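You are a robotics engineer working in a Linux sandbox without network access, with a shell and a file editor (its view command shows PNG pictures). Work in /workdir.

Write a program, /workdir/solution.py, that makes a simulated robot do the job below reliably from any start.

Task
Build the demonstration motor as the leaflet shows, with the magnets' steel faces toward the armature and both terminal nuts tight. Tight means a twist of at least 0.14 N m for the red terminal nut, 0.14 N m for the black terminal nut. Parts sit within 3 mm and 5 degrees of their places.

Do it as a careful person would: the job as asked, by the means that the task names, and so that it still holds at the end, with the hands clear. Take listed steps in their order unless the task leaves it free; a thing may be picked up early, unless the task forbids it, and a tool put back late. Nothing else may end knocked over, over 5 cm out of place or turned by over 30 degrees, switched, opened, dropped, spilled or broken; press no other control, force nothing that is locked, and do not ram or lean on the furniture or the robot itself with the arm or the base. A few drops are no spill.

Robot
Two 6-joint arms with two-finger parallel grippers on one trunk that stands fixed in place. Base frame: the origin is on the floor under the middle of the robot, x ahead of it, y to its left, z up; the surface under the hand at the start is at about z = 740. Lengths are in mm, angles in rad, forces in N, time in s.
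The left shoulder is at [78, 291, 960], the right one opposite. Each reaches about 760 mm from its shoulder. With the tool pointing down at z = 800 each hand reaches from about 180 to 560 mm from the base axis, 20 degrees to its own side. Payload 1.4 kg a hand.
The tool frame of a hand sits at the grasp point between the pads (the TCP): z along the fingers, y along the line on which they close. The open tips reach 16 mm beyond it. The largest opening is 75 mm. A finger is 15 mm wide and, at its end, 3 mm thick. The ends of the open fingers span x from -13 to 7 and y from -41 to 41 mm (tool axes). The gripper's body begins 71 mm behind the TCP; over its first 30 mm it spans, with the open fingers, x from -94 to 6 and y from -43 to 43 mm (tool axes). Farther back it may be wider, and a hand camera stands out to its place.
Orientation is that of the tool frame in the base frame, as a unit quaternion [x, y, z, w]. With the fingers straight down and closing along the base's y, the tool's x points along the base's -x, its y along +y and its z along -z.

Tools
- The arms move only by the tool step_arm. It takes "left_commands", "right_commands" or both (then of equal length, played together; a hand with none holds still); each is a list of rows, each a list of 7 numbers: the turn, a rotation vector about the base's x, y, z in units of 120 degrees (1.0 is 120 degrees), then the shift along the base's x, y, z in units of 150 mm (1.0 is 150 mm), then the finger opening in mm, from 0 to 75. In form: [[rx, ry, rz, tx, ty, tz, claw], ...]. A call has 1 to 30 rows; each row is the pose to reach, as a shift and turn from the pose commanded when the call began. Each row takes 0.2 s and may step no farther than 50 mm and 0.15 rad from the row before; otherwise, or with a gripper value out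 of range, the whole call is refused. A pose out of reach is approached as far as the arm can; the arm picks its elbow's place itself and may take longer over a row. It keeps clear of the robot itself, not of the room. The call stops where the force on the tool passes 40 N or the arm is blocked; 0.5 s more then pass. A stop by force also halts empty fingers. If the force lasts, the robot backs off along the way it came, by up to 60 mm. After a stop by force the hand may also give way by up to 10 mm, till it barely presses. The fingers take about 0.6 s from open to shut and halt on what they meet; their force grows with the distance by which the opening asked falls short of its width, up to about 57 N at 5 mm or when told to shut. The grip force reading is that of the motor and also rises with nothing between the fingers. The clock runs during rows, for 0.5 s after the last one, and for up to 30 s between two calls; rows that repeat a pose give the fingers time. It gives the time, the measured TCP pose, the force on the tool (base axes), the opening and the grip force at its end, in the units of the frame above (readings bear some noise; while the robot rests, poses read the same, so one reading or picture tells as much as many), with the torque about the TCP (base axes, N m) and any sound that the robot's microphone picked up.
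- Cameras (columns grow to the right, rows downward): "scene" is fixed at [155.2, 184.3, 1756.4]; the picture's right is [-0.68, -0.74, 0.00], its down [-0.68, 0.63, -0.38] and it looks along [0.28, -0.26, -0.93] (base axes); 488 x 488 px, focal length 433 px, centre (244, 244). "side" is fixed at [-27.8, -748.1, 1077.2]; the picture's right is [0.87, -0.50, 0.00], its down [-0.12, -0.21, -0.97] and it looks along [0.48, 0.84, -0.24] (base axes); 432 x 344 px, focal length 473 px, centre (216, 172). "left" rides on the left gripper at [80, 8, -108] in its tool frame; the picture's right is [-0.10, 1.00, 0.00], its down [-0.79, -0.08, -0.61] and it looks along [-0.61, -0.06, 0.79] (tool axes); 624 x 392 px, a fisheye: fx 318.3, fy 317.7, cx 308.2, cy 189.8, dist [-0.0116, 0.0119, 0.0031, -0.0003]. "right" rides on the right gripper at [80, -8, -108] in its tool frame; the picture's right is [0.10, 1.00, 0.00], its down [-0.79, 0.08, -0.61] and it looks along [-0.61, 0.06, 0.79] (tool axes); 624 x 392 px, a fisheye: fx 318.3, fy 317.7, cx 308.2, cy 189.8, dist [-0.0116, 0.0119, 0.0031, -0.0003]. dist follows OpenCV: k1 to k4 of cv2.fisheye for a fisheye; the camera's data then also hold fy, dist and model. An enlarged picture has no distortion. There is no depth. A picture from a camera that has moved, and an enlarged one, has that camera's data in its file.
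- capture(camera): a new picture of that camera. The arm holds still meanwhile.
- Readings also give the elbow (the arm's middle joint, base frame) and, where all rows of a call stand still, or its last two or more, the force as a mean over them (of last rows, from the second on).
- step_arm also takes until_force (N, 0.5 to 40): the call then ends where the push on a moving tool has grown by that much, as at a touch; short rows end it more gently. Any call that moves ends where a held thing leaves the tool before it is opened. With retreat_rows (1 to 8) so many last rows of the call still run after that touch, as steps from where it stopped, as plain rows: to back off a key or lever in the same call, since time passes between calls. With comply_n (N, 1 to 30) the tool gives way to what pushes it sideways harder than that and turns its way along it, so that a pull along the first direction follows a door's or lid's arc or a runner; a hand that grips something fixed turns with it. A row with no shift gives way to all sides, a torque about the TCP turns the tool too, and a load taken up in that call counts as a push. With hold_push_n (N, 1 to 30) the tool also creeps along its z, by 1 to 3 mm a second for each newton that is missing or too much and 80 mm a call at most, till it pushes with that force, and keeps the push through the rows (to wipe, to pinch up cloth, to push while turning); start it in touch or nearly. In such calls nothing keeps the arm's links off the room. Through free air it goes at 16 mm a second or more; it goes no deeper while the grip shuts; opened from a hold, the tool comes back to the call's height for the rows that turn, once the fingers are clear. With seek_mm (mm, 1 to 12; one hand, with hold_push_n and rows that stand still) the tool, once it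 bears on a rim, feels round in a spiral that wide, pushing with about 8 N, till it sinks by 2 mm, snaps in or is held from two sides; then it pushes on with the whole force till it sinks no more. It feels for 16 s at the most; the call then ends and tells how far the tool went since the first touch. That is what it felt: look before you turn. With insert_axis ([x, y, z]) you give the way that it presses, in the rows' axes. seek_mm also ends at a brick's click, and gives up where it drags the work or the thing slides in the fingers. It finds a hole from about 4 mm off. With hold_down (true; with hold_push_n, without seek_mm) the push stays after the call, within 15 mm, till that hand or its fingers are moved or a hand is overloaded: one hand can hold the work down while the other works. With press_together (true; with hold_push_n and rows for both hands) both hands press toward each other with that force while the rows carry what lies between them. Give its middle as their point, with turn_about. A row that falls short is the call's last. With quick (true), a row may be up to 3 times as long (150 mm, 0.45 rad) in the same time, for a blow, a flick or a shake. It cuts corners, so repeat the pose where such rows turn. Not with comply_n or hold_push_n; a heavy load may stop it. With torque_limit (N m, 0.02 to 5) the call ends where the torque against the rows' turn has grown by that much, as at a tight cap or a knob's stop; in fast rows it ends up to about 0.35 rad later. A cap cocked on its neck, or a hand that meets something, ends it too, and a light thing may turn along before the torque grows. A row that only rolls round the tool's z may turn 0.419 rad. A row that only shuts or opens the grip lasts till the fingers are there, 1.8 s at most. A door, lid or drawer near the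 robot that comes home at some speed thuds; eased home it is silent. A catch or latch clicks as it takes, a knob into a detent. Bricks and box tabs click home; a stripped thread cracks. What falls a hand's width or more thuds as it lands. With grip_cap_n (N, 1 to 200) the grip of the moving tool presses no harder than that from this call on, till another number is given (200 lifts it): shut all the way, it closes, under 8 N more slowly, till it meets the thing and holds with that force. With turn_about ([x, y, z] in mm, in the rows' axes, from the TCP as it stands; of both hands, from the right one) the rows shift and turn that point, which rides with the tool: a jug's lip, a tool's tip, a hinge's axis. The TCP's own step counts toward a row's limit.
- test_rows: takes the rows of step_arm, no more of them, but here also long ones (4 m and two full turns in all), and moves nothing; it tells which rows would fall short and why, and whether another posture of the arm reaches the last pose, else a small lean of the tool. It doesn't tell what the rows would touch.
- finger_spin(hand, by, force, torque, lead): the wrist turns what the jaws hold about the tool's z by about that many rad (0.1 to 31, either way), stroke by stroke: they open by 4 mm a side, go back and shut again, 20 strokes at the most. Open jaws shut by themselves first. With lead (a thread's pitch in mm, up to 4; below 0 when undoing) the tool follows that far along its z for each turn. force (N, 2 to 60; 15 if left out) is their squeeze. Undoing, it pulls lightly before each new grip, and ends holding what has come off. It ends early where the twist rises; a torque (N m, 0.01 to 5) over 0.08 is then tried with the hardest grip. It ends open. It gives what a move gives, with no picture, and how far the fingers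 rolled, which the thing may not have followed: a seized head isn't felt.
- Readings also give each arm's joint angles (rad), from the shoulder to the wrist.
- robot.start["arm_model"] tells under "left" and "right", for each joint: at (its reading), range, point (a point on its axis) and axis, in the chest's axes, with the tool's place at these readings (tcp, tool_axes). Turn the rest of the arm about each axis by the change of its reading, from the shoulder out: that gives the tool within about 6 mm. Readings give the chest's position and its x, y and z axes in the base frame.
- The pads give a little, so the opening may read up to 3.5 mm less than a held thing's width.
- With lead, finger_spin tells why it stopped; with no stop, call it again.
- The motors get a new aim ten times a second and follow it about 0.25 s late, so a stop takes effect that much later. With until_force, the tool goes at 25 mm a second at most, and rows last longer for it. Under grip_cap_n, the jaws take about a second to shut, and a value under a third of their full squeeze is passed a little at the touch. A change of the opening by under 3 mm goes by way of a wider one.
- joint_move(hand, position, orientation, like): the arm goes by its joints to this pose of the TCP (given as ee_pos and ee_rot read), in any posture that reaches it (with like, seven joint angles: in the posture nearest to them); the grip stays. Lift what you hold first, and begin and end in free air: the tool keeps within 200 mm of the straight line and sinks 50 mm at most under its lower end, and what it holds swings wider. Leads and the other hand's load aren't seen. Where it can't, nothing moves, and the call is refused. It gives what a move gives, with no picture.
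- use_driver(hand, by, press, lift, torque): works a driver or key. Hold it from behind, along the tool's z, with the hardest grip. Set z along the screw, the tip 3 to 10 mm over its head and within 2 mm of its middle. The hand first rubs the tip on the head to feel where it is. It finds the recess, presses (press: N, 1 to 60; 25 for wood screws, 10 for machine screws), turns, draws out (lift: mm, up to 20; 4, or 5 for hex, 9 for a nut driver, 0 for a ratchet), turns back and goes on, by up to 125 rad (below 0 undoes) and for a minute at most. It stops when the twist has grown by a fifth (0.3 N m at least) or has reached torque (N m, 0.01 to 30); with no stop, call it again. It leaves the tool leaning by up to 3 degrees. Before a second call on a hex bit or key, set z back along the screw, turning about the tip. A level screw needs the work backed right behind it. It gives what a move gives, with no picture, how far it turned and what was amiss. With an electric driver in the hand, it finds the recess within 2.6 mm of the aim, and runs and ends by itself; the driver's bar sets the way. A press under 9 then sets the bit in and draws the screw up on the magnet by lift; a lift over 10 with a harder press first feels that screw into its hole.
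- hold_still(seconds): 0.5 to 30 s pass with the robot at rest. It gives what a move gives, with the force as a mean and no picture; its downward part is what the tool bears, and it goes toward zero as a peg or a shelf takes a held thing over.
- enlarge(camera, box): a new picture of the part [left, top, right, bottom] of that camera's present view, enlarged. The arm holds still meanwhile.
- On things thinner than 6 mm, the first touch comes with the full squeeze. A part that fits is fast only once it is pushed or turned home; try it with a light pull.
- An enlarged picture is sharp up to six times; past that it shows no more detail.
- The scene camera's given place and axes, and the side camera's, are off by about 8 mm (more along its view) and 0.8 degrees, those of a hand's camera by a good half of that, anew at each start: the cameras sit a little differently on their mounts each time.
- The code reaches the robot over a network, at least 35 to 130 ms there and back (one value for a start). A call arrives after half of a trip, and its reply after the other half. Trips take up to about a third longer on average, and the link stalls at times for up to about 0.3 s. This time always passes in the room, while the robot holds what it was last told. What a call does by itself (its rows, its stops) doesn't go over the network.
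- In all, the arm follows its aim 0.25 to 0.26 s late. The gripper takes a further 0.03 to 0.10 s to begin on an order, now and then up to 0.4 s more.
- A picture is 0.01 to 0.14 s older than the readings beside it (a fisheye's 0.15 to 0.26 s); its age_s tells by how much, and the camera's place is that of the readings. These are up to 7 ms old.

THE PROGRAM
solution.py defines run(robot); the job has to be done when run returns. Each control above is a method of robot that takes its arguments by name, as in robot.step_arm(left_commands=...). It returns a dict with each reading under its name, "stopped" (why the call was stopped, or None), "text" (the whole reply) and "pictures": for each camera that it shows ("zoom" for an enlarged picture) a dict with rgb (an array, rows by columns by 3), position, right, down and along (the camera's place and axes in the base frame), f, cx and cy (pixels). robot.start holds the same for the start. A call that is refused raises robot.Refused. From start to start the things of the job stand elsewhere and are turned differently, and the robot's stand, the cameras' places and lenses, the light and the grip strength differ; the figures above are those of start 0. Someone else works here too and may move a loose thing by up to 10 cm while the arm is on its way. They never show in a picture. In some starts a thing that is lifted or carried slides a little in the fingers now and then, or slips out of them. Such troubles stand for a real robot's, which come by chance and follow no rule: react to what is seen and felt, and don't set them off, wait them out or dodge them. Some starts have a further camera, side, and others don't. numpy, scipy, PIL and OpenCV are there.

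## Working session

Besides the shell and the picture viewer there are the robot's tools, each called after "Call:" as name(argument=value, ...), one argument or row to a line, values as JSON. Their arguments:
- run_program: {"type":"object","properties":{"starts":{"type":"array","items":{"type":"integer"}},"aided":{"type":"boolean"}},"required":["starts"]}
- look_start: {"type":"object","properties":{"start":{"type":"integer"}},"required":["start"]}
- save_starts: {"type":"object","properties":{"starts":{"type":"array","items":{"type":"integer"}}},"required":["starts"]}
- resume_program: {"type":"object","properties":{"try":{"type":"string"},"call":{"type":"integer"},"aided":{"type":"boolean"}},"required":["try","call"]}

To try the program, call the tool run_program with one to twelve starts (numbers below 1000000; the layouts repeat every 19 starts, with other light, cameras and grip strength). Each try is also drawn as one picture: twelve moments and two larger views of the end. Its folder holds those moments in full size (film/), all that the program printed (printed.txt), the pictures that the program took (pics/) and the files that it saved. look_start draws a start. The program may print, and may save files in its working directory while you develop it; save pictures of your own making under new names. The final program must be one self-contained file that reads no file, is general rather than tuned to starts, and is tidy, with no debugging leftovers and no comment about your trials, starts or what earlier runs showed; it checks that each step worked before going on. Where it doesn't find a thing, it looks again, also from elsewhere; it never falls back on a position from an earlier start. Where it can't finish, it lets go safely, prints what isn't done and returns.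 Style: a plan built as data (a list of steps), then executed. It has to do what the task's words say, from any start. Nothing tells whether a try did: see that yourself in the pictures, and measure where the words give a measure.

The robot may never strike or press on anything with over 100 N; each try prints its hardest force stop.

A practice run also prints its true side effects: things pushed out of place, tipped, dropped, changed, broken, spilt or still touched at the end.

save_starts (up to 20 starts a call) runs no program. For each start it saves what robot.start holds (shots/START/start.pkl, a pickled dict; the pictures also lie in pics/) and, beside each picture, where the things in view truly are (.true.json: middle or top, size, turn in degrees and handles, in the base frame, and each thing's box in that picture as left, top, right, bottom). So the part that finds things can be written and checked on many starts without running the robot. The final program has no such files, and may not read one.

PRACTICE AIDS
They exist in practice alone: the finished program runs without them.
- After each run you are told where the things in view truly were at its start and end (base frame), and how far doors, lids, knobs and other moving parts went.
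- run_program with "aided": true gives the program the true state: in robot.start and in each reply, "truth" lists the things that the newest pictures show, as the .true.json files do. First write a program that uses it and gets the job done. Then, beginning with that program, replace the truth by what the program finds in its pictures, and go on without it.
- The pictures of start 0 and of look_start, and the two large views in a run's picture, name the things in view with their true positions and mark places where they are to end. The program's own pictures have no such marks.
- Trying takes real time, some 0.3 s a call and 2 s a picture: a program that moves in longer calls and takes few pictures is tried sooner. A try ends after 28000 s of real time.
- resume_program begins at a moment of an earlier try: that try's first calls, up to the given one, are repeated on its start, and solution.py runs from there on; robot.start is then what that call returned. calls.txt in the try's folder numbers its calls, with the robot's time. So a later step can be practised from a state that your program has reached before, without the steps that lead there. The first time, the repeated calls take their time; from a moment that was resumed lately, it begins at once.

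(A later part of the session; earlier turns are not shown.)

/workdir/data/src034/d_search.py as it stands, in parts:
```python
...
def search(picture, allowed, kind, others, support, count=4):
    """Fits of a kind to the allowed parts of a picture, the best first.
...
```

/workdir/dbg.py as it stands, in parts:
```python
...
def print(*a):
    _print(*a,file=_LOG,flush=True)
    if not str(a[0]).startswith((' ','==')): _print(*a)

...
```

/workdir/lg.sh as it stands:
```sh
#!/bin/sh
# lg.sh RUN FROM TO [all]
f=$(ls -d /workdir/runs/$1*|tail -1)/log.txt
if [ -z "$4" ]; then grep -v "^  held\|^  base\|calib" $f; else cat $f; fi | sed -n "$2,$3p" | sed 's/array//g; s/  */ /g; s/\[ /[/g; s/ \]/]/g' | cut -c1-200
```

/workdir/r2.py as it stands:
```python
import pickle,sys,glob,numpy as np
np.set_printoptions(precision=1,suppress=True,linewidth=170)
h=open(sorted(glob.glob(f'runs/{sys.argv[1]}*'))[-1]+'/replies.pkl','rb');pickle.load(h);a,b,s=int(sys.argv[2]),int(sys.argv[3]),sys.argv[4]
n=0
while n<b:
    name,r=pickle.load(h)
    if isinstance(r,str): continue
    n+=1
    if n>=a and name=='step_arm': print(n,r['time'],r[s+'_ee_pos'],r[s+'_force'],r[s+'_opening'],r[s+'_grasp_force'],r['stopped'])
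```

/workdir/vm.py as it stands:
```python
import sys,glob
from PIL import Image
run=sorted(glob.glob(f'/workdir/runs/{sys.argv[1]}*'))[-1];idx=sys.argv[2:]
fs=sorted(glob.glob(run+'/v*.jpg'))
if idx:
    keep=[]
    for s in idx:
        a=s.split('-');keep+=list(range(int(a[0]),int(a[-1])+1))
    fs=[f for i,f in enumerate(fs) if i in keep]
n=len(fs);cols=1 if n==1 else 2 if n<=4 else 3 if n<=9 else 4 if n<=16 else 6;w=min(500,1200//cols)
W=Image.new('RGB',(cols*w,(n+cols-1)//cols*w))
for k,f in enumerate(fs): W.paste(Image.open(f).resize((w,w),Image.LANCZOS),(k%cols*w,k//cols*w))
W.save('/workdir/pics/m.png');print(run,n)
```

Call:
run_program(
  starts=[61,62,63,64,65,66,67,68],
)

```text
start 61: the program ran to its end; ended at 1342 s after 645 calls; force stops 0; side effects: none; picture: runs/034_start61/film.png
truly, at the start (base frame, mm): motor base middle [480.0, 28.0, 760.0], turned -12.0 degrees; armature middle [590.0, 215.0, 774.0], turned -90.0 degrees; bearing post middle [470.0, 230.0, 771.0], turned -90.0 degrees; red field magnet middle [497.0, -214.0, 770.0], turned 41.0 degrees; brush holder middle [566.0, -320.0, 762.0], turned 128.0 degrees; bearing post middle [470.0, 170.0, 771.0], turned -90.0 degrees; blue field magnet middle [636.0, 15.0, 770.0], turned 16.0 degrees; brush holder middle [343.0, -332.0, 762.0], turned -165.0 degrees; red terminal nut middle [389.0, -421.0, 747.0], turned -103.0 degrees; black terminal nut middle [566.0, -109.0, 747.0], turned 73.0 degrees
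truly, at the end (base frame, mm): motor base middle [359.0, -25.0, 760.0], turned 28.0 degrees; armature middle [358.0, -25.0, 796.0], turned 28.0 degrees; bearing post middle [415.0, 5.0, 777.0], turned -152.0 degrees; red field magnet middle [355.0, -64.0, 783.0], turned 28.0 degrees; brush holder middle [404.0, -37.0, 781.0], turned 27.0 degrees; bearing post middle [302.0, -55.0, 777.0], turned -152.0 degrees; blue field magnet middle [325.0, -7.0, 783.0], turned -152.0 degrees; brush holder middle [375.0, 19.0, 781.0], turned -151.0 degrees; red terminal nut middle [411.0, -50.0, 779.0], turned -48.0 degrees; black terminal nut middle [368.0, 31.0, 779.0], turned 3.0 degrees
stand a post in the slot by the studs: something is in the way of the left hand
stand the blue magnet at S: stopped in row 8 (right hand): the held thing left the tool; the commanded pose is now the measured one
The motor is built and both nuts are tight.

start 62: the program ran to its end; ended at 1138 s after 518 calls; force stops 0; side effects: none; picture: runs/034_start62/film.png
truly, at the start (base frame, mm): motor base middle [373.0, -17.0, 760.0], turned 10.0 degrees; armature middle [590.0, 215.0, 774.0], turned -90.0 degrees; bearing post middle [470.0, 230.0, 771.0], turned -90.0 degrees; red field magnet middle [446.0, -239.0, 770.0], turned -62.0 degrees; brush holder middle [639.0, 29.0, 762.0], turned -117.0 degrees; bearing post middle [470.0, 170.0, 771.0], turned -90.0 degrees; blue field magnet middle [567.0, -108.0, 770.0], turned 146.0 degrees; brush holder middle [457.0, -177.0, 762.0], turned 140.0 degrees; red terminal nut middle [567.0, -323.0, 747.0], turned 13.0 degrees; black terminal nut middle [555.0, -170.0, 747.0], turned 3.0 degrees
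truly, at the end (base frame, mm): motor base middle [373.0, -17.0, 760.0], turned 9.0 degrees; armature middle [373.0, -17.0, 796.0], turned 9.0 degrees; bearing post middle [310.0, -27.0, 777.0], turned -171.0 degrees; red field magnet middle [357.0, -52.0, 783.0], turned 9.0 degrees; brush holder middle [412.0, -43.0, 781.0], turned 9.0 degrees; bearing post middle [437.0, -6.0, 777.0], turned -171.0 degrees; blue field magnet middle [347.0, 11.0, 783.0], turned -170.0 degrees; brush holder middle [402.0, 20.0, 781.0], turned -171.0 degrees; red terminal nut middle [414.0, -57.0, 779.0], turned 10.0 degrees; black terminal nut middle [400.0, 34.0, 779.0], turned 23.0 degrees
The motor is built and both nuts are tight.

start 63: the program ran to its end; ended at 1381 s after 615 calls; force stops 0; side effects: none; picture: runs/034_start63/film.png
truly, at the start (base frame, mm): motor base middle [461.0, -85.0, 760.0], turned 13.0 degrees; armature middle [590.0, 165.0, 774.0], turned -90.0 degrees; bearing post middle [470.0, 180.0, 771.0], turned -90.0 degrees; red field magnet middle [617.0, -196.0, 770.0], turned 179.0 degrees; brush holder middle [533.0, -479.0, 762.0], turned -163.0 degrees; bearing post middle [470.0, 120.0, 771.0], turned -90.0 degrees; blue field magnet middle [481.0, -272.0, 770.0], turned -139.0 degrees; brush holder middle [550.0, -235.0, 762.0], turned 103.0 degrees; red terminal nut middle [630.0, -340.0, 747.0], turned -49.0 degrees; black terminal nut middle [354.0, -371.0, 747.0], turned 23.0 degrees
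truly, at the end (base frame, mm): motor base middle [398.0, -56.0, 760.0], turned 31.0 degrees; armature middle [399.0, -55.0, 796.0], turned 31.0 degrees; bearing post middle [343.0, -88.0, 777.0], turned -149.0 degrees; red field magnet middle [395.0, -94.0, 783.0], turned 30.0 degrees; brush holder middle [411.0, -11.0, 781.0], turned -149.0 degrees; bearing post middle [453.0, -23.0, 777.0], turned -149.0 degrees; blue field magnet middle [363.0, -39.0, 783.0], turned -149.0 degrees; brush holder middle [443.0, -65.0, 781.0], turned 30.0 degrees; red terminal nut middle [451.0, -78.0, 779.0], turned -56.0 degrees; black terminal nut middle [404.0, 1.0, 779.0], turned 135.0 degrees
The motor is built and both nuts are tight.

start 64: the program ran to its end; ended at 1298 s after 589 calls; force stops 0; side effects: none; picture: runs/034_start64/film.png
truly, at the start (base frame, mm): motor base middle [398.0, -11.0, 760.0], turned 4.0 degrees; armature middle [640.0, 165.0, 774.0], turned -90.0 degrees; bearing post middle [520.0, 180.0, 771.0], turned -90.0 degrees; red field magnet middle [508.0, -272.0, 770.0], turned -46.0 degrees; brush holder middle [618.0, -187.0, 762.0], turned -8.0 degrees; bearing post middle [520.0, 120.0, 771.0], turned -90.0 degrees; blue field magnet middle [396.0, -314.0, 770.0], turned -153.0 degrees; brush holder middle [559.0, -122.0, 762.0], turned 11.0 degrees; red terminal nut middle [551.0, -209.0, 747.0], turned 174.0 degrees; black terminal nut middle [474.0, -136.0, 747.0], turned -135.0 degrees
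truly, at the end (base frame, mm): motor base middle [372.0, -53.0, 760.0], turned 25.0 degrees; armature middle [371.0, -53.0, 796.0], turned 25.0 degrees; bearing post middle [429.0, -26.0, 777.0], turned -155.0 degrees; red field magnet middle [365.0, -91.0, 783.0], turned 25.0 degrees; brush holder middle [416.0, -67.0, 781.0], turned 25.0 degrees; bearing post middle [313.0, -80.0, 777.0], turned -154.0 degrees; blue field magnet middle [338.0, -33.0, 783.0], turned -155.0 degrees; brush holder middle [389.0, -9.0, 781.0], turned -155.0 degrees; red terminal nut middle [422.0, -80.0, 779.0], turned 46.0 degrees; black terminal nut middle [383.0, 3.0, 779.0], turned -177.0 degrees
The motor is built and both nuts are tight.

start 65: the program ran to its end; ended at 1236 s after 567 calls; force stops 0; side effects: none; picture: runs/034_start65/film.png
truly, at the start (base frame, mm): motor base middle [413.0, -43.0, 760.0], turned 81.0 degrees; armature middle [590.0, 215.0, 774.0], turned -90.0 degrees; bearing post middle [470.0, 230.0, 771.0], turned -90.0 degrees; red field magnet middle [585.0, -105.0, 770.0], turned -57.0 degrees; brush holder middle [541.0, 64.0, 762.0], turned 129.0 degrees; bearing post middle [470.0, 170.0, 771.0], turned -90.0 degrees; blue field magnet middle [565.0, 4.0, 770.0], turned -55.0 degrees; brush holder middle [349.0, -437.0, 762.0], turned -164.0 degrees; red terminal nut middle [706.0, -267.0, 747.0], turned -139.0 degrees; black terminal nut middle [551.0, -299.0, 747.0], turned 113.0 degrees
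truly, at the end (base frame, mm): motor base middle [345.0, -46.0, 760.0], turned 42.0 degrees; armature middle [345.0, -46.0, 796.0], turned 42.0 degrees; bearing post middle [393.0, -3.0, 777.0], turned -138.0 degrees; red field magnet middle [350.0, -84.0, 783.0], turned 42.0 degrees; brush holder middle [392.0, -47.0, 781.0], turned 42.0 degrees; bearing post middle [298.0, -89.0, 777.0], turned -138.0 degrees; blue field magnet middle [308.0, -37.0, 783.0], turned -138.0 degrees; brush holder middle [349.0, 0.0, 781.0], turned -138.0 degrees; red terminal nut middle [401.0, -57.0, 779.0], turned -92.0 degrees; black terminal nut middle [340.0, 11.0, 779.0], turned 24.0 degrees
lay the armature in the posts: stopped in row 9 (left hand): the held thing left the tool; the commanded pose is now the measured one
The motor is built and both nuts are tight.

start 66: the program ran to its end; ended at 1251 s after 576 calls; force stops 0; side effects: none; picture: runs/034_start66/film.png
truly, at the start (base frame, mm): motor base middle [394.0, -55.0, 760.0], turned -162.0 degrees; armature middle [640.0, 115.0, 774.0], turned -90.0 degrees; bearing post middle [520.0, 130.0, 771.0], turned -90.0 degrees; red field magnet middle [396.0, -195.0, 770.0], turned 51.0 degrees; brush holder middle [673.0, -308.0, 762.0], turned 42.0 degrees; bearing post middle [520.0, 70.0, 771.0], turned -90.0 degrees; blue field magnet middle [674.0, -393.0, 770.0], turned -142.0 degrees; brush holder middle [413.0, -370.0, 762.0], turned 9.0 degrees; red terminal nut middle [546.0, -343.0, 747.0], turned -92.0 degrees; black terminal nut middle [620.0, -236.0, 747.0], turned -119.0 degrees
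truly, at the end (base frame, mm): motor base middle [354.0, -2.0, 760.0], turned -145.0 degrees; armature middle [354.0, -2.0, 796.0], turned -145.0 degrees; bearing post middle [302.0, -39.0, 777.0], turned -144.0 degrees; red field magnet middle [353.0, 36.0, 783.0], turned -144.0 degrees; brush holder middle [308.0, 4.0, 781.0], turned -144.0 degrees; bearing post middle [406.0, 35.0, 777.0], turned -144.0 degrees; blue field magnet middle [391.0, -15.0, 783.0], turned 35.0 degrees; brush holder middle [345.0, -47.0, 781.0], turned 35.0 degrees; red terminal nut middle [299.0, 16.0, 779.0], turned 99.0 degrees; black terminal nut middle [353.0, -59.0, 779.0], turned -82.0 degrees
The motor is built and both nuts are tight.

start 67: the program ran to its end; ended at 1140 s after 536 calls; force stops 0; side effects: none; picture: runs/034_start67/film.png
truly, at the start (base frame, mm): motor base middle [357.0, 109.0, 760.0], turned 10.0 degrees; armature middle [590.0, 315.0, 774.0], turned -90.0 degrees; bearing post middle [470.0, 330.0, 771.0], turned -90.0 degrees; red field magnet middle [526.0, 111.0, 770.0], turned 2.0 degrees; brush holder middle [557.0, -376.0, 762.0], turned -143.0 degrees; bearing post middle [470.0, 270.0, 771.0], turned -90.0 degrees; blue field magnet middle [393.0, -109.0, 770.0], turned 12.0 degrees; brush holder middle [557.0, -57.0, 762.0], turned -56.0 degrees; red terminal nut middle [592.0, -252.0, 747.0], turned -50.0 degrees; black terminal nut middle [446.0, -39.0, 747.0], turned -29.0 degrees
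truly, at the end (base frame, mm): motor base middle [358.0, 110.0, 760.0], turned 11.0 degrees; armature middle [357.0, 110.0, 796.0], turned 11.0 degrees; bearing post middle [295.0, 98.0, 777.0], turned -169.0 degrees; red field magnet middle [342.0, 75.0, 783.0], turned 11.0 degrees; brush holder middle [385.0, 148.0, 781.0], turned -169.0 degrees; bearing post middle [420.0, 122.0, 777.0], turned -169.0 degrees; blue field magnet middle [330.0, 138.0, 783.0], turned -170.0 degrees; brush holder middle [397.0, 85.0, 781.0], turned 11.0 degrees; red terminal nut middle [400.0, 71.0, 779.0], turned -94.0 degrees; black terminal nut middle [382.0, 162.0, 779.0], turned -115.0 degrees
The motor is built and both nuts are tight.

start 68: the program ran to its end; ended at 1331 s after 643 calls; force stops 0; side effects: none; picture: runs/034_start68/film.png
truly, at the start (base frame, mm): motor base middle [429.0, 23.0, 760.0], turned -62.0 degrees; armature middle [590.0, 315.0, 774.0], turned -90.0 degrees; bearing post middle [470.0, 330.0, 771.0], turned -90.0 degrees; red field magnet middle [392.0, -145.0, 770.0], turned 82.0 degrees; brush holder middle [521.0, 183.0, 762.0], turned -3.0 degrees; bearing post middle [470.0, 270.0, 771.0], turned -90.0 degrees; blue field magnet middle [738.0, -256.0, 770.0], turned 132.0 degrees; brush holder middle [578.0, -16.0, 762.0], turned 65.0 degrees; red terminal nut middle [309.0, -155.0, 747.0], turned -126.0 degrees; black terminal nut middle [538.0, -254.0, 747.0], turned 38.0 degrees
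truly, at the end (base frame, mm): motor base middle [348.0, 10.0, 760.0], turned 33.0 degrees; armature middle [347.0, 10.0, 796.0], turned 33.0 degrees; bearing post middle [402.0, 45.0, 777.0], turned -147.0 degrees; red field magnet middle [347.0, -29.0, 783.0], turned 33.0 degrees; brush holder middle [359.0, 56.0, 781.0], turned -147.0 degrees; bearing post middle [294.0, -25.0, 777.0], turned -147.0 degrees; blue field magnet middle [312.0, 25.0, 783.0], turned -146.0 degrees; brush holder middle [394.0, 2.0, 781.0], turned 33.0 degrees; red terminal nut middle [402.0, -10.0, 779.0], turned -109.0 degrees; black terminal nut middle [351.0, 67.0, 779.0], turned -165.0 degrees
stand a post in the other slot: the post has left the fingers
stand a post in the other slot: stopped in row 1 (left hand): the held thing left the tool; the commanded pose is now the measured one
stand the blue magnet at S: stopped in row 7 (right hand): the held thing left the tool; the commanded pose is now the measured one
The motor is built and both nuts are tight.
```

```bash
cd /workdir; cat runs/034_start61/printed.txt | cut -c1-200 | head; cat > tw.py <<'E'
import sys,re,glob
for r in sorted(glob.glob(f'runs/{sys.argv[1]}_*')):
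    cur=[];turned=0;s=''
    for l in open(r+'/log.txt'):
        if l.startswith('   st'): turned=l.split()[-1]
        if l.startswith('   tw'): cur.append((float(l.split()[3]),float(re.search(r'\[(.*)\]',l)[1].split()[2])))
        elif cur: print(r[-2:],'turned',turned,'z',cur[-1][1],len(cur),[c[0] for c in cur[-9:]]);cur=[]
        if l.startswith(' took'): s+=' '+l.split()[1][:2]+l.split()[2][0]+':'
        if l.startswith('  OFFER'): s+={'True':'+','False':'-','TROUBLE':'!'}[l.split()[-1]]
    print('  ',s)
E
python3 tw.py 034; ./lg.sh 034_start61 1 999 | awk '/== set the base/,/== lay the armature/' | cut -c1-200
```

```text
stand a post in the slot by the studs: something is in the way of the left hand
stand the blue magnet at S: stopped in row 8 (right hand): the held thing left the tool; the commanded pose is now the measured one
The motor is built and both nuts are tight.
61 turned 37.5 z 794.7 9 [0.06, 0.15, 0.15, 0.19, 0.17, 0.21, 0.24, 0.22, 0.29]
61 turned 37.6 z 794.4 10 [0.08, 0.11, 0.18, 0.16, 0.16, 0.23, 0.21, 0.24, 0.27]
    pol:---! pol:-+ pol:--+ arl:+ blm: blm: blm:+ rem:-+ brh:+ brh: brh:+ bln:+ ren:--+
62 turned 37.5 z 792.9 10 [0.1, 0.1, 0.2, 0.2, 0.19, 0.18, 0.25, 0.23, 0.24]
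62 turned 37.6 z 792.8 11 [0.15, 0.14, 0.14, 0.19, 0.15, 0.24, 0.2, 0.27, 0.3]
    pol:+ pol:+ arl:+ blm:+ rem:--+ brh:+ brh: brh:+ bln:+ ren:+
63 turned 37.5 z 794.3 7 [0.1, 0.09, 0.17, 0.08, 0.22, 0.22, 0.29]
63 turned 37.4 z 793.8 9 [0.12, 0.06, 0.12, 0.21, 0.19, 0.18, 0.25, 0.25, 0.23]
    pol:+ pol:+ arl:+ blm:-+ rem: rem:+ brh: brh:--+ brh: brh:----+ bln:-----+ ren:+
64 turned 37.5 z 792.4 12 [0.17, 0.2, 0.22, 0.07, 0.26, 0.21, 0.22, 0.25, 0.32]
64 turned 37.5 z 793.1 9 [0.13, 0.1, 0.14, 0.17, 0.14, 0.17, 0.2, 0.29, 0.28]
    pol:----+ pol:--+ arl:-+ blm:+ rem:+ brh: brh:+ brh: brh:+ bln:+ ren:--+
65 turned 37.4 z 793.1 8 [0.12, 0.18, 0.12, 0.19, 0.17, 0.16, 0.27, 0.32]
65 turned 37.5 z 793.0 9 [0.1, 0.1, 0.12, 0.18, 0.16, 0.2, 0.21, 0.25, 0.3]
    pol:+ pol:+ arl: arl:+ blm:-+ rem:+ brh:+ brh: brh:+ bln:----+ ren:+
66 turned 37.8 z 793.8 10 [0.13, 0.09, 0.09, 0.13, 0.18, 0.18, 0.3, 0.19, 0.29]
66 turned 37.6 z 793.1 8 [0.06, 0.07, 0.1, 0.08, 0.12, 0.17, 0.2, 0.39]
    pol:+ pol:-+ arl:+ blm:-+ rem:+ brh:+ brh: brh:--+ bln:-+ ren:+
67 turned 37.5 z 793.4 7 [0.06, 0.11, 0.13, 0.17, 0.19, 0.22, 0.36]
67 turned 37.4 z 794.7 9 [0.08, 0.12, 0.09, 0.19, 0.17, 0.18, 0.25, 0.25, 0.26]
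    pol:-+ pol:+ arl:+ blm:+ rem:+ brh: brh:+ brh: brh:+ bln:+ ren:-+
68 turned 37.5 z 793.8 16 [0.23, 0.26, 0.21, 0.24, 0.24, 0.18, 0.2, 0.25, 0.32]
68 turned 37.6 z 797.0 9 [0.12, 0.15, 0.17, 0.19, 0.24, 0.23, 0.21, 0.26, 0.29]
    pol:+ pol:--+ arl:+ blm: blm: blm:+ rem:-+ brh:+ brh: brh:-+ bln:+ ren:--+
== set the base within reach c50 t66 cpu23
 drag left 47.2 [340. -30.] 29
== stand a post in the slot by the studs c61 t100 cpu31
 part v12 w0.69 s0.74 n132 (([466.2, 177.4, 744.3]), ([-1.2, 0.8, 0.3, -0.1, 0.2, 0.6]))
 took post left z[-0. 0. -1.] w7.9 op7.5 cost0.1 final True slack[0.5 -0.1 2. 0.2 0.4 0.] t117
 ins lean[0. 0.] at[0.3 -2.8] rot[-0.2 -0.3 0.] sunk-0.1
 ins lean[0. 0.] at[-0.3 -2.9] rot[-0. -0.2 -0.2] sunk0.1
 OFFER post [0. 0.] False
 ins lean[7. 5.] at[0.4 -5.3] rot[-1.4 1.1 -0.] sunk0.0
 ins lean[7. 5.] at[0.4 -5.3] rot[-0.7 0.9 0.1] sunk0.0
 OFFER post [7. 5.] False
 down err [-3.1 2.3 -1.3]
 ins lean[-7. 5.] at[0.5 -1.3] rot[-0.5 -1.5 0.1] sunk-2.3
 ins lean[-7. 5.] at[0.4 -5.1] rot[-0.7 -1. -0.2] sunk0.0
 OFFER post [-7. 5.] False
 down err [-6.4 6.2 4.9]
 OFFER post [-7. -5.] TROUBLE
stand a post in the slot by the studs: something is in the way of the left hand
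 put_down
 down err [0.3 -0.4 4.2]
 survey v24 c117 base (([356.6, -21.]), 29) ['arme 585,223', 'post 464,236', 'redt 498,-207', 'blut 634,24', 'brur 569,-311', 'brur 347,-327', 'redt 394,-415', 'blat 566,-101', 'post 503,59'] wanted [
 part v25 w0.74 s0.74 n135 (([466. , 237.1, 742.8]), ([-0.7, 1.5, -1.1, -0.1, 0.2, 0.5]))
 took post left z[0. 0. -1.] w26.0 op25.3 cost0.3 final True slack[0.3 0. 1.1 -0. 0.3 0.1] t212
 ins lean[0. 0.] at[-0.5 -0.1] rot[0.2 -0.1 -0.3] sunk-0.0
 ins lean[0. 0.] at[-2.2 -0.9] rot[0.3 0.5 -0.4] sunk0.8
 OFFER post [0. 0.] False
 down err [2.2 -1.6 3.8]
 ins lean[7. 5.] at[-0.7 -0.2] rot[-0.6 0.8 0.2] sunk7.7
 ins lean[7. 5.] at[-0.3 -0.2] rot[-0.3 0.2 0.] sunk12.3
 OFFER post [7. 5.] True
 seat v34 w0.77 s0.78 n142 ('post', ([0.5, -0.1, -0.4, 0. , 0.2, 0.2]), True, [np.float64(0.77), np.float64(0.76), np.float64(0.77), np.float64(0.29), np.float64(0.45)])
== stand a post in the other slot c145 t247 cpu41
 part v35 w0.68 s0.75 n141 (([504.1, 59.7, 739.7]), ([-0.5, -1. , -0.2, -0.1, 0.2, -0.]))
 took post left z[0. 0. -1.] w7.9 op7.3 cost0.3 final True slack[0.9 -0. 1.6 0.1 -0.1 0.] t263
 ins lean[0. 0.] at[-0.7 -0.9] rot[-0.3 0. -0.1] sunk0.6
 ins lean[0. 0.] at[-1.4 -1.2] rot[0.2 0. -0.1] sunk0.6
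 OFFER post [0. 0.] False
 down err [0.5 1.4 2.4]
 ins lean[7. 5.] at[0. -3.] rot[-0.8 0.6 -0.1] sunk0.8
 ins lean[7. 5.] at[-1.6 -5.] rot[-0.4 0.4 -0.1] sunk0.0
 OFFER post [7. 5.] False
 ins lean[-7. -5.] at[1.8 -1.4] rot[0.1 -1.2 0.1] sunk11.1
 ins lean[-7. -5.] at[1.4 -1.4] rot[-0.4 -0.6 0.3] sunk12.8
 OFFER post [-7. -5.] True
 seat v46 w0.74 s0.75 n130 ('post', ([-0.2, -0. , 0.2, -0.2, -0. , -0.2]), True, [np.float64(0.72), np.float64(0.72), np.float64(0.74), np.float64(0.54), np.float64(0.69)])
== lay the armature in the posts c179 t316 cpu44
```

```bash
cd /workdir && ./lg.sh 034_start68 1 999 | awk '/== stand a post in the other/,/== stand the red magnet/' | cut -c1-230;  ./lg.sh 034_start61 1 999 | awk '/== stand the blue/,/== stand the red magnet/' | cut -c1-230; ./lg.sh 034_start65 1 999 | awk '/== lay the arm/,/== stand the blue magnet/' | cut -c1-230
```

```text
== stand a post in the other slot c85 t144 cpu36
 part v20 w0.86 s0.90 n124 (([478.1, 268.2, 744.6]), ([-4.5, -0.8, 0.6, -0. , 0.5, -0.3]))
stand a post in the other slot: the post has left the fingers
 STOP stopped in row 1 (left hand): the held thing left the tool; the commanded pose is now the measured one
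stand a post in the other slot: stopped in row 1 (left hand): the held thing left the tool; the commanded pose is now the measured one
 survey v21 c109 base (([352.4, 4.9]), 32) ['arme 600,307', 'redt 394,-150', 'blut 738,-267', 'brur 582,-24', 'brur 528,175', 'redt 311,-158', 'blat 538,-261', 'post 479,263'] wanted []
 part v22 w0.76 s0.82 n128 (([478.9, 265.4, 744.4]), ([2. , 0.3, 0.5, -0. , -0.5, -0.8]))
 took post left z[0. 0. -1.] w7.9 op7.5 cost0.0 final True slack[-0.2 0.3 1.9 0.4 0.5 0.] t184
 ins lean[0. 0.] at[0.2 0.] rot[-0. -0.3 0.1] sunk-0.9
 ins lean[0. 0.] at[-0.2 -0.5] rot[0.6 -0.4 0.] sunk-0.8
 OFFER post [0. 0.] False
 down err [0.5 1.1 2.8]
 ins lean[7. 5.] at[-0.2 -2.3] rot[-0.9 0.5 -0.1] sunk-0.4
 ins lean[7. 5.] at[-0.9 -3.] rot[-0.2 0.2 -0.1] sunk-0.1
 OFFER post [7. 5.] False
 ins lean[-7. -5.] at[1.4 -0.9] rot[0.6 -1. 0.1] sunk11.3
 ins lean[-7. -5.] at[0.7 -1.2] rot[-0.2 -0.6 -0.1] sunk12.5
 OFFER post [-7. -5.] True
 seat v33 w0.81 s0.84 n130 ('post', ([-0.2, -0.1, 0.4, -0.3, -0. , -0.1]), True, [np.float64(0.81), np.float64(0.8), np.float64(0.78), np.float64(0.62), np.float64(0.69)])
== lay the armature in the posts c143 t236 cpu43
 part v34 w0.60 s0.70 n420 (([598.9, 311.7, 774.1]), ([-5. , -1.4, 0.1, -0.1, 0.8, 0.8]))
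 took armature left z[0.3 0. -0.9] w40.0 op39.4 cost0.2 final True slack[0.4 0.2 -0.4 -0. -0.2 0.1] t256
 travel lag [-0.8 3.4 -9.1]
 down err [-1.8 2.1 -2.3]
 ins lean[0. 0.] at[0.4 -1.3] rot[-0.2 -0.1 0.] sunk3.0
 ins lean[0. 0.] at[0. 0.6] rot[-0.1 -0.4 0.] sunk10.7
 OFFER armature [0. 0.] True
 seat v41 w0.60 s0.69 n420 ('armat', ([-0.8, 0.3, 0.1, -0.2, 0. , -0.2]), True, [np.float64(0.6), np.float64(0.6), np.float64(0.6), np.float64(0.26)])
== stand the blue magnet at S c165 t276 cpu52
 part v42 w0.63 s0.76 n215 (([737.8, -268.4, 739.7]), ([-0.8, 1.2, -0.1, 0.1, 0. , 0.4]))
 took blue magnet right z[0.7 0.6 -0.5] w35.6 op35.8 cost7.5 final False slack[0.1 -0.4 -0.4 0.1 -0.1 -0.3] t297
 put_down
 STOP stopped in row 7 (right hand): the held thing left the tool; the commanded pose is now the measured one
stand the blue magnet at S: stopped in row 7 (right hand): the held thing left the tool; the commanded pose is now the measured one
 survey v44 c192 base (([352.4, 4.9]), 32) ['redt 394,-150', 'brur 582,-24', 'brur 528,175', 'redt 311,-158', 'blat 538,-261', 'blut 692,-284 lying'] wanted []
 part v45 w0.72 s0.81 n305 (([690.6, -285.8, 747.7]), ([-1.8, 0.3, 2.1, 0.3, 1. , 0.2]))
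 took blue magnet right z[0.7 0.1 -0.7] w35.6 op35.6 cost5.6 final False slack[1.1 -0.3 -0.1 0.2 -0.5 -0.4] t329
 put_down
 part v48 w0.79 s0.84 n226 (([340. , -238.3, 740.]), ([-0.8, -1.4, 0.1, -0. , -0. , 1.1]))
 took blue magnet right z[0.1 -0.2 -1.] w35.6 op35.6 cost0.6 final True slack[1. -0.3 0.9 0.3 -0.4 -0.1] t355
 ins lean[-5. 7.] at[0.5 -0.5] rot[-1. -0.4 0.2] sunk8.8
 ins lean[-5. 7.] at[0.6 0.5] rot[0.5 -0.2 0.5] sunk9.3
 OFFER blue magnet [-5. 7.] True
 seat v55 w0.83 s0.90 n187 ('blue ', ([-0.2, 0.1, -0.4, 0.2, 0.1, 0.9]), True, [np.float64(0.83), np.float64(0.83), np.float64(0.83), np.float64(0.83), np.float64(0.4), np.float64(0.45), np.float64(0.
== stand the red magnet at N c232 t378 cpu62
== stand the blue magnet at S c202 t357 cpu48
 part v55 w0.87 s0.92 n203 (([631.7, 21.3, 739.1]), ([-3.2, -2. , -0.6, -0.6, 0.2, -0.]))
 took blue magnet right z[0.8 0.3 -0.5] w16.0 op15.6 cost7.2 final False slack[1.9 0.4 0.6 0. -0. 0.1] t382
 put_down
 STOP stopped in row 8 (right hand): the held thing left the tool; the commanded pose is now the measured one
stand the blue magnet at S: stopped in row 8 (right hand): the held thing left the tool; the commanded pose is now the measured one
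 survey v57 c230 base (([357.2, -21.2]), 29) ['redt 498,-207', 'brur 569,-311', 'brur 347,-327', 'redt 394,-415', 'blat 566,-101', 'blut 595,31'] wanted []
 part v58 w0.66 s0.80 n304 (([594. , 29.1, 739.5]), ([-1.3, -1.7, -0.4, -0. , 0. , -0.4]))
 took blue magnet left z[0.2 -0.7 -0.7] w35.6 op35.7 cost5.6 final False slack[-0.9 0. -0.6 -0.1 -0.2 0.2] t414
 put_down
 travel lag [-1.9 9.5 -16.]
 down err [1.2 0.2 4.9]
 part v61 w0.86 s0.89 n214 (([284. , -252.7, 739.5]), ([4. , 2.3, -0.4, -0.6, 0.1, -0.1]))
 took blue magnet right z[-0. 0.2 -1.] w35.6 op35.5 cost1.2 final True slack[-0.3 0.3 0.2 0.2 0.6 -0.1] t445
 ins lean[-5. 7.] at[0.6 -0.8] rot[-1. -0.3 0.2] sunk8.9
 ins lean[-5. 7.] at[0.7 0.5] rot[-0.4 -1. 0.3] sunk9.4
 OFFER blue magnet [-5. 7.] True
 seat v68 w0.89 s0.96 n160 ('blue ', ([-0. , 0.1, -0.1, -0. , 0.1, 0.5]), True, [np.float64(0.89), np.float64(0.89), np.float64(0.89), np.float64(0.88), np.float64(0.4), np.float64(0.66), np.float64(0
== stand the red magnet at N c273 t473 cpu57
== lay the armature in the posts c107 t173 cpu36
 part v28 w0.60 s0.71 n377 (([589.2, 217.6, 773.5]), ([-0.8, 0.8, -0.4, -0.1, 0.1, 0.3]))
 took armature left z[0.2 0. -1.] w40.0 op39.5 cost0.0 final True slack[-0. 0.1 -0.1 0. -0. 0.3] t195
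 STOP stopped in row 9 (left hand): the held thing left the tool; the commanded pose is now the measured one
lay the armature in the posts: stopped in row 9 (left hand): the held thing left the tool; the commanded pose is now the measured one
 survey v30 c132 base (([344.5, -45.7]), 42) ['redt 583,-104', 'blut 563,5', 'brur 349,-436', 'brur 539,66', 'redt 705,-265', 'blat 550,-298', 'arme 579,188'] wanted []
 part v31 w0.61 s0.73 n420 (([578.9, 185.8, 763.7]), ([2. , 0.1, 3.7, 0. , 0.4, -1.1]))
 took armature left z[0.2 -0.1 -1.] w40.0 op39.3 cost0.0 final True slack[-1.2 0.1 1.6 -0. -0.2 -0.2] t226
 travel lag [-1.1 7.2 -13.7]
 ins lean[0. 0.] at[0.2 -0.3] rot[-0. -0.2 0.2] sunk5.2
 ins lean[0. 0.] at[1. 0.] rot[-0.3 -0. 0.3] sunk10.9
 OFFER armature [0. 0.] True
 seat v38 w0.57 s0.64 n420 ('armat', ([-0.6, 0.6, 0.1, 0. , 0.1, 0.1]), True, [np.float64(0.57), np.float64(0.57), np.float64(0.57), np.float64(0.2)])
== stand the blue magnet at S c155 t247 cpu50
```

```bash
cd /workdir && python3 - <<'E'
import re,glob,numpy as np
for r in sorted(glob.glob('runs/03[34]_*')):
    m=[];out=[]
    for l in open(r+'/log.txt'):
        if l.startswith('   st') and 'True' in l: m.append(float(re.search(r'Mz(\S+)',l)[1]))
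        if l.startswith('==') and m: out.append(f'{np.mean(m):.3f}±{np.std(m):.3f}');m=[]
    print(r[-2:],out)
E
grep -n "   tw" runs/034_start68/log.txt | head -17 | cut -c1-90
```

```text
49 ['0.043±0.028', '0.035±0.023']
50 ['0.042±0.025', '0.046±0.023']
51 []
52 ['0.034±0.033', '0.037±0.027']
53 ['0.015±0.044', '0.045±0.033']
54 ['0.032±0.020', '0.027±0.032']
55 ['0.029±0.021', '0.040±0.019']
56 []
57 []
58 []
59 ['0.047±0.025', '0.046±0.024']
60 ['0.040±0.026', '0.047±0.028']
61 ['0.044±0.028', '0.047±0.024']
62 ['0.038±0.030', '0.039±0.032']
63 ['0.049±0.027', '0.042±0.028']
64 ['0.036±0.031', '0.022±0.031']
65 ['0.045±0.021', '0.032±0.019']
66 ['0.043±0.021', '0.050±0.022']
67 ['0.038±0.027', '0.041±0.016']
68 ['0.042±0.024', '0.043±0.027']
222:   tw 0.06 Mz 0.05 yaw -105.3 [355.9  59.3 793.8] op18.8
223:   tw 0.12 Mz 0.10 yaw -108.5 [355.8  59.4 793.9] op18.8
224:   tw 0.18 Mz 0.12 yaw -112.0 [355.1  58.6 793.7] op18.8
225:   tw 0.24 Mz 0.15 yaw -115.2 [355.5  59.9 793.6] op18.8
226:   tw 0.30 Mz 0.14 yaw -118.4 [355.6  59.9 793.8] op18.8
227:   tw 0.36 Mz 0.18 yaw -121.7 [355.   59.6 793.7] op18.8
228:   tw 0.42 Mz 0.20 yaw -125.0 [354.9  59.7 793.6] op18.8
229:   tw 0.48 Mz 0.23 yaw -128.3 [354.9  59.5 793.8] op18.8
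230:   tw 0.54 Mz 0.26 yaw -131.6 [355.2  60.1 793.6] op18.8
231:   tw 0.60 Mz 0.21 yaw -134.9 [354.5  59.2 793.6] op18.8
232:   tw 0.66 Mz 0.24 yaw -138.0 [354.5  59.4 793.6] op18.8
233:   tw 0.72 Mz 0.24 yaw -141.9 [354.7  60.1 793.6] op18.4
234:   tw 0.78 Mz 0.18 yaw -145.1 [354.9  60.4 793.6] op18.3
235:   tw 0.84 Mz 0.20 yaw -148.6 [355.2  60.6 793.8] op18.2
236:   tw 0.90 Mz 0.25 yaw -151.4 [355.3  60.7 793.7] op18.3
237:   tw 0.96 Mz 0.32 yaw -154.5 [355.4  60.9 793.8] op18.3
315:   tw 0.06 Mz 0.12 yaw -149.8 [408.6 -13.6 797.4] op18.7
```

```bash
cd /workdir && ./lg.sh 034_start61 1 999 a | awk '/== stand a post in the slot by/,/survey v24/' | cut -c1-160; python3 r2.py 034_start61 70 104 left | cut -c1-100; python3 vm.py 034_start61 17 19 21 22 >/dev/null
```

```text
== stand a post in the slot by the studs c61 t100 cpu31
 part v12 w0.69 s0.74 n132 (([466.2, 177.4, 744.3]), ([-1.2, 0.8, 0.3, -0.1, 0.2, 0.6]))
 held v13 w1.74 s0.74 n100 [0.1 -0.1 -0.2 0.2 0.5 0.] op7.5 0.74 0.76 0.77
 took post left z[-0. 0. -1.] w7.9 op7.5 cost0.1 final True slack[0.5 -0.1 2. 0.2 0.4 0.] t117
 held v14 w1.74 s0.74 n98 [0. -0. 0.1 -0. 0.3 -0.] op7.5 0.74 0.81 0.81
 base v15 w0.80 s0.83 n420 [-1.4 -0.2 0.4 0. 0.3 -0.3]
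 held v16 w1.71 s0.71 n100 [0. -0. -0.1 0.1 0. 0.] op7.5 0.71 0.70 0.74 0.72 0.45 0.41 0.34
 base v17 w0.81 s0.85 n420 [0.8 -0.1 0.3 -0.1 0.3 0.1]
 ins lean[0. 0.] at[0.3 -2.8] rot[-0.2 -0.3 0.] sunk-0.1
 ins lean[0. 0.] at[-0.3 -2.9] rot[-0. -0.2 -0.2] sunk0.1
 OFFER post [0. 0.] False
 held v18 w8.75 s0.75 n106 [-1.8 -0.3 -0.5 -0.1 4.8 0.1] op7.5 0.58 0.77 0.65 0.68 0.68 0.38 0.38 0.75
 base v19 w0.77 s0.82 n420 [1.3 0.2 0.5 -0. 0.2 0.2]
 ins lean[7. 5.] at[0.4 -5.3] rot[-1.4 1.1 -0.] sunk0.0
 ins lean[7. 5.] at[0.4 -5.3] rot[-0.7 0.9 0.1] sunk0.0
 OFFER post [7. 5.] False
 down err [-3.1 2.3 -1.3]
 held v20 w1.77 s0.77 n105 [-0.1 0. 0.2 -0.2 0.1 0.1] op7.5 0.77 0.70 0.68
 base v21 w0.80 s0.84 n409 [-1.5 -0.5 0.7 -0.1 0.1 -0.3]
 ins lean[-7. 5.] at[0.5 -1.3] rot[-0.5 -1.5 0.1] sunk-2.3
 ins lean[-7. 5.] at[0.4 -5.1] rot[-0.7 -1. -0.2] sunk0.0
 OFFER post [-7. 5.] False
 down err [-6.4 6.2 4.9]
 OFFER post [-7. -5.] TROUBLE
stand a post in the slot by the studs: something is in the way of the left hand
 held v22 w1.79 s0.79 n106 [0. 0. -0. -0. 0. -0.] op7.5 0.79 0.73 0.73
 put_down
 held v23 w1.78 s0.78 n106 [0.2 0. -0.1 0. -0. 0.] op7.5 0.78 0.80 0.80
 down err [0.3 -0.4 4.2]
 survey v24 c117 base (([356.6, -21.]), 29) ['arme 585,223', 'post 464,236', 'redt 498,-207', 'blut 634,24', 'brur 569,-311', 'brur 347,-327', 'redt 394,-415', 
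70 116.7 [467.4, 168.0, 813.0] [0.1, -0.4, -1.4] 7.5 57.8 None
73 120.1 [411.3, -1.3, 828.7] [0.6, -0.1, -1.4] 7.5 58.1 None
75 121.8 [409.7, -1.1, 822.3] [-0.4, 1.0, -1.1] 7.5 58.1 None
76 123.2 [408.7, -2.0, 817.4] [-0.1, -0.2, 0.3] 7.5 58.0 None
77 124.8 [408.5, -1.7, 809.3] [-0.7, 0.4, 0.2] 7.5 58.1 None
79 127.7 [411.1, -4.6, 804.2] [2.6, -3.4, 4.1] 7.5 58.0 None
80 133.1 [410.7, -5.0, 803.9] [-2.0, 2.4, 1.5] 7.5 58.3 None
81 135.0 [410.7, -2.8, 813.1] [-5.1, 4.7, -1.2] 7.5 57.4 None
82 136.6 [410.8, 1.9, 811.4] [1.2, -0.6, -0.3] 7.5 57.8 None
83 137.8 [411.5, 0.9, 812.0] [-0.9, 1.3, -0.2] 7.5 58.2 None
85 144.8 [413.8, -6.1, 806.7] [-0.3, 0.7, 1.0] 7.5 57.5 None
86 150.3 [413.8, -6.4, 806.6] [-4.9, 3.3, 2.4] 7.5 57.5 None
87 152.1 [414.7, -7.3, 818.6] [-0.9, 1.0, -0.7] 7.5 58.1 None
88 153.7 [408.1, -4.6, 813.3] [2.1, -1.8, -1.0] 7.5 57.5 None
89 155.1 [404.7, -1.1, 808.0] [1.5, -1.7, -0.7] 7.5 58.1 None
91 161.9 [409.8, -5.2, 806.7] [-1.9, 1.8, 0.9] 7.5 57.8 None
92 167.3 [411.7, -8.3, 806.7] [-2.8, 2.4, 0.4] 7.5 57.9 None
93 169.1 [411.8, -6.9, 813.1] [-0.3, 0.6, -1.0] 7.5 57.6 None
94 170.9 [426.6, -26.1, 809.8] [1.4, -0.1, -0.9] 7.5 58.3 None
95 172.7 [400.8, -0.0, 812.8] [2.7, -3.4, -0.6] 7.5 57.7 None
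96 174.3 [402.9, -1.8, 842.7] [0.3, 0.1, -0.7] 7.5 58.0 None
99 178.6 [501.4, 49.3, 799.1] [0.4, -0.6, -0.9] 7.5 57.9 None
101 180.2 [503.1, 49.0, 796.7] [0.1, -0.8, 0.0] 7.5 57.9 None
102 181.6 [504.0, 48.1, 791.1] [-0.4, 0.4, -0.1] 7.5 58.0 None
103 183.2 [504.1, 48.3, 785.8] [0.7, -0.8, 3.3] 7.5 58.4 None
104 185.3 [503.9, 48.4, 786.2] [-0.2, 0.3, 0.4] 23.2 0.0 None
```

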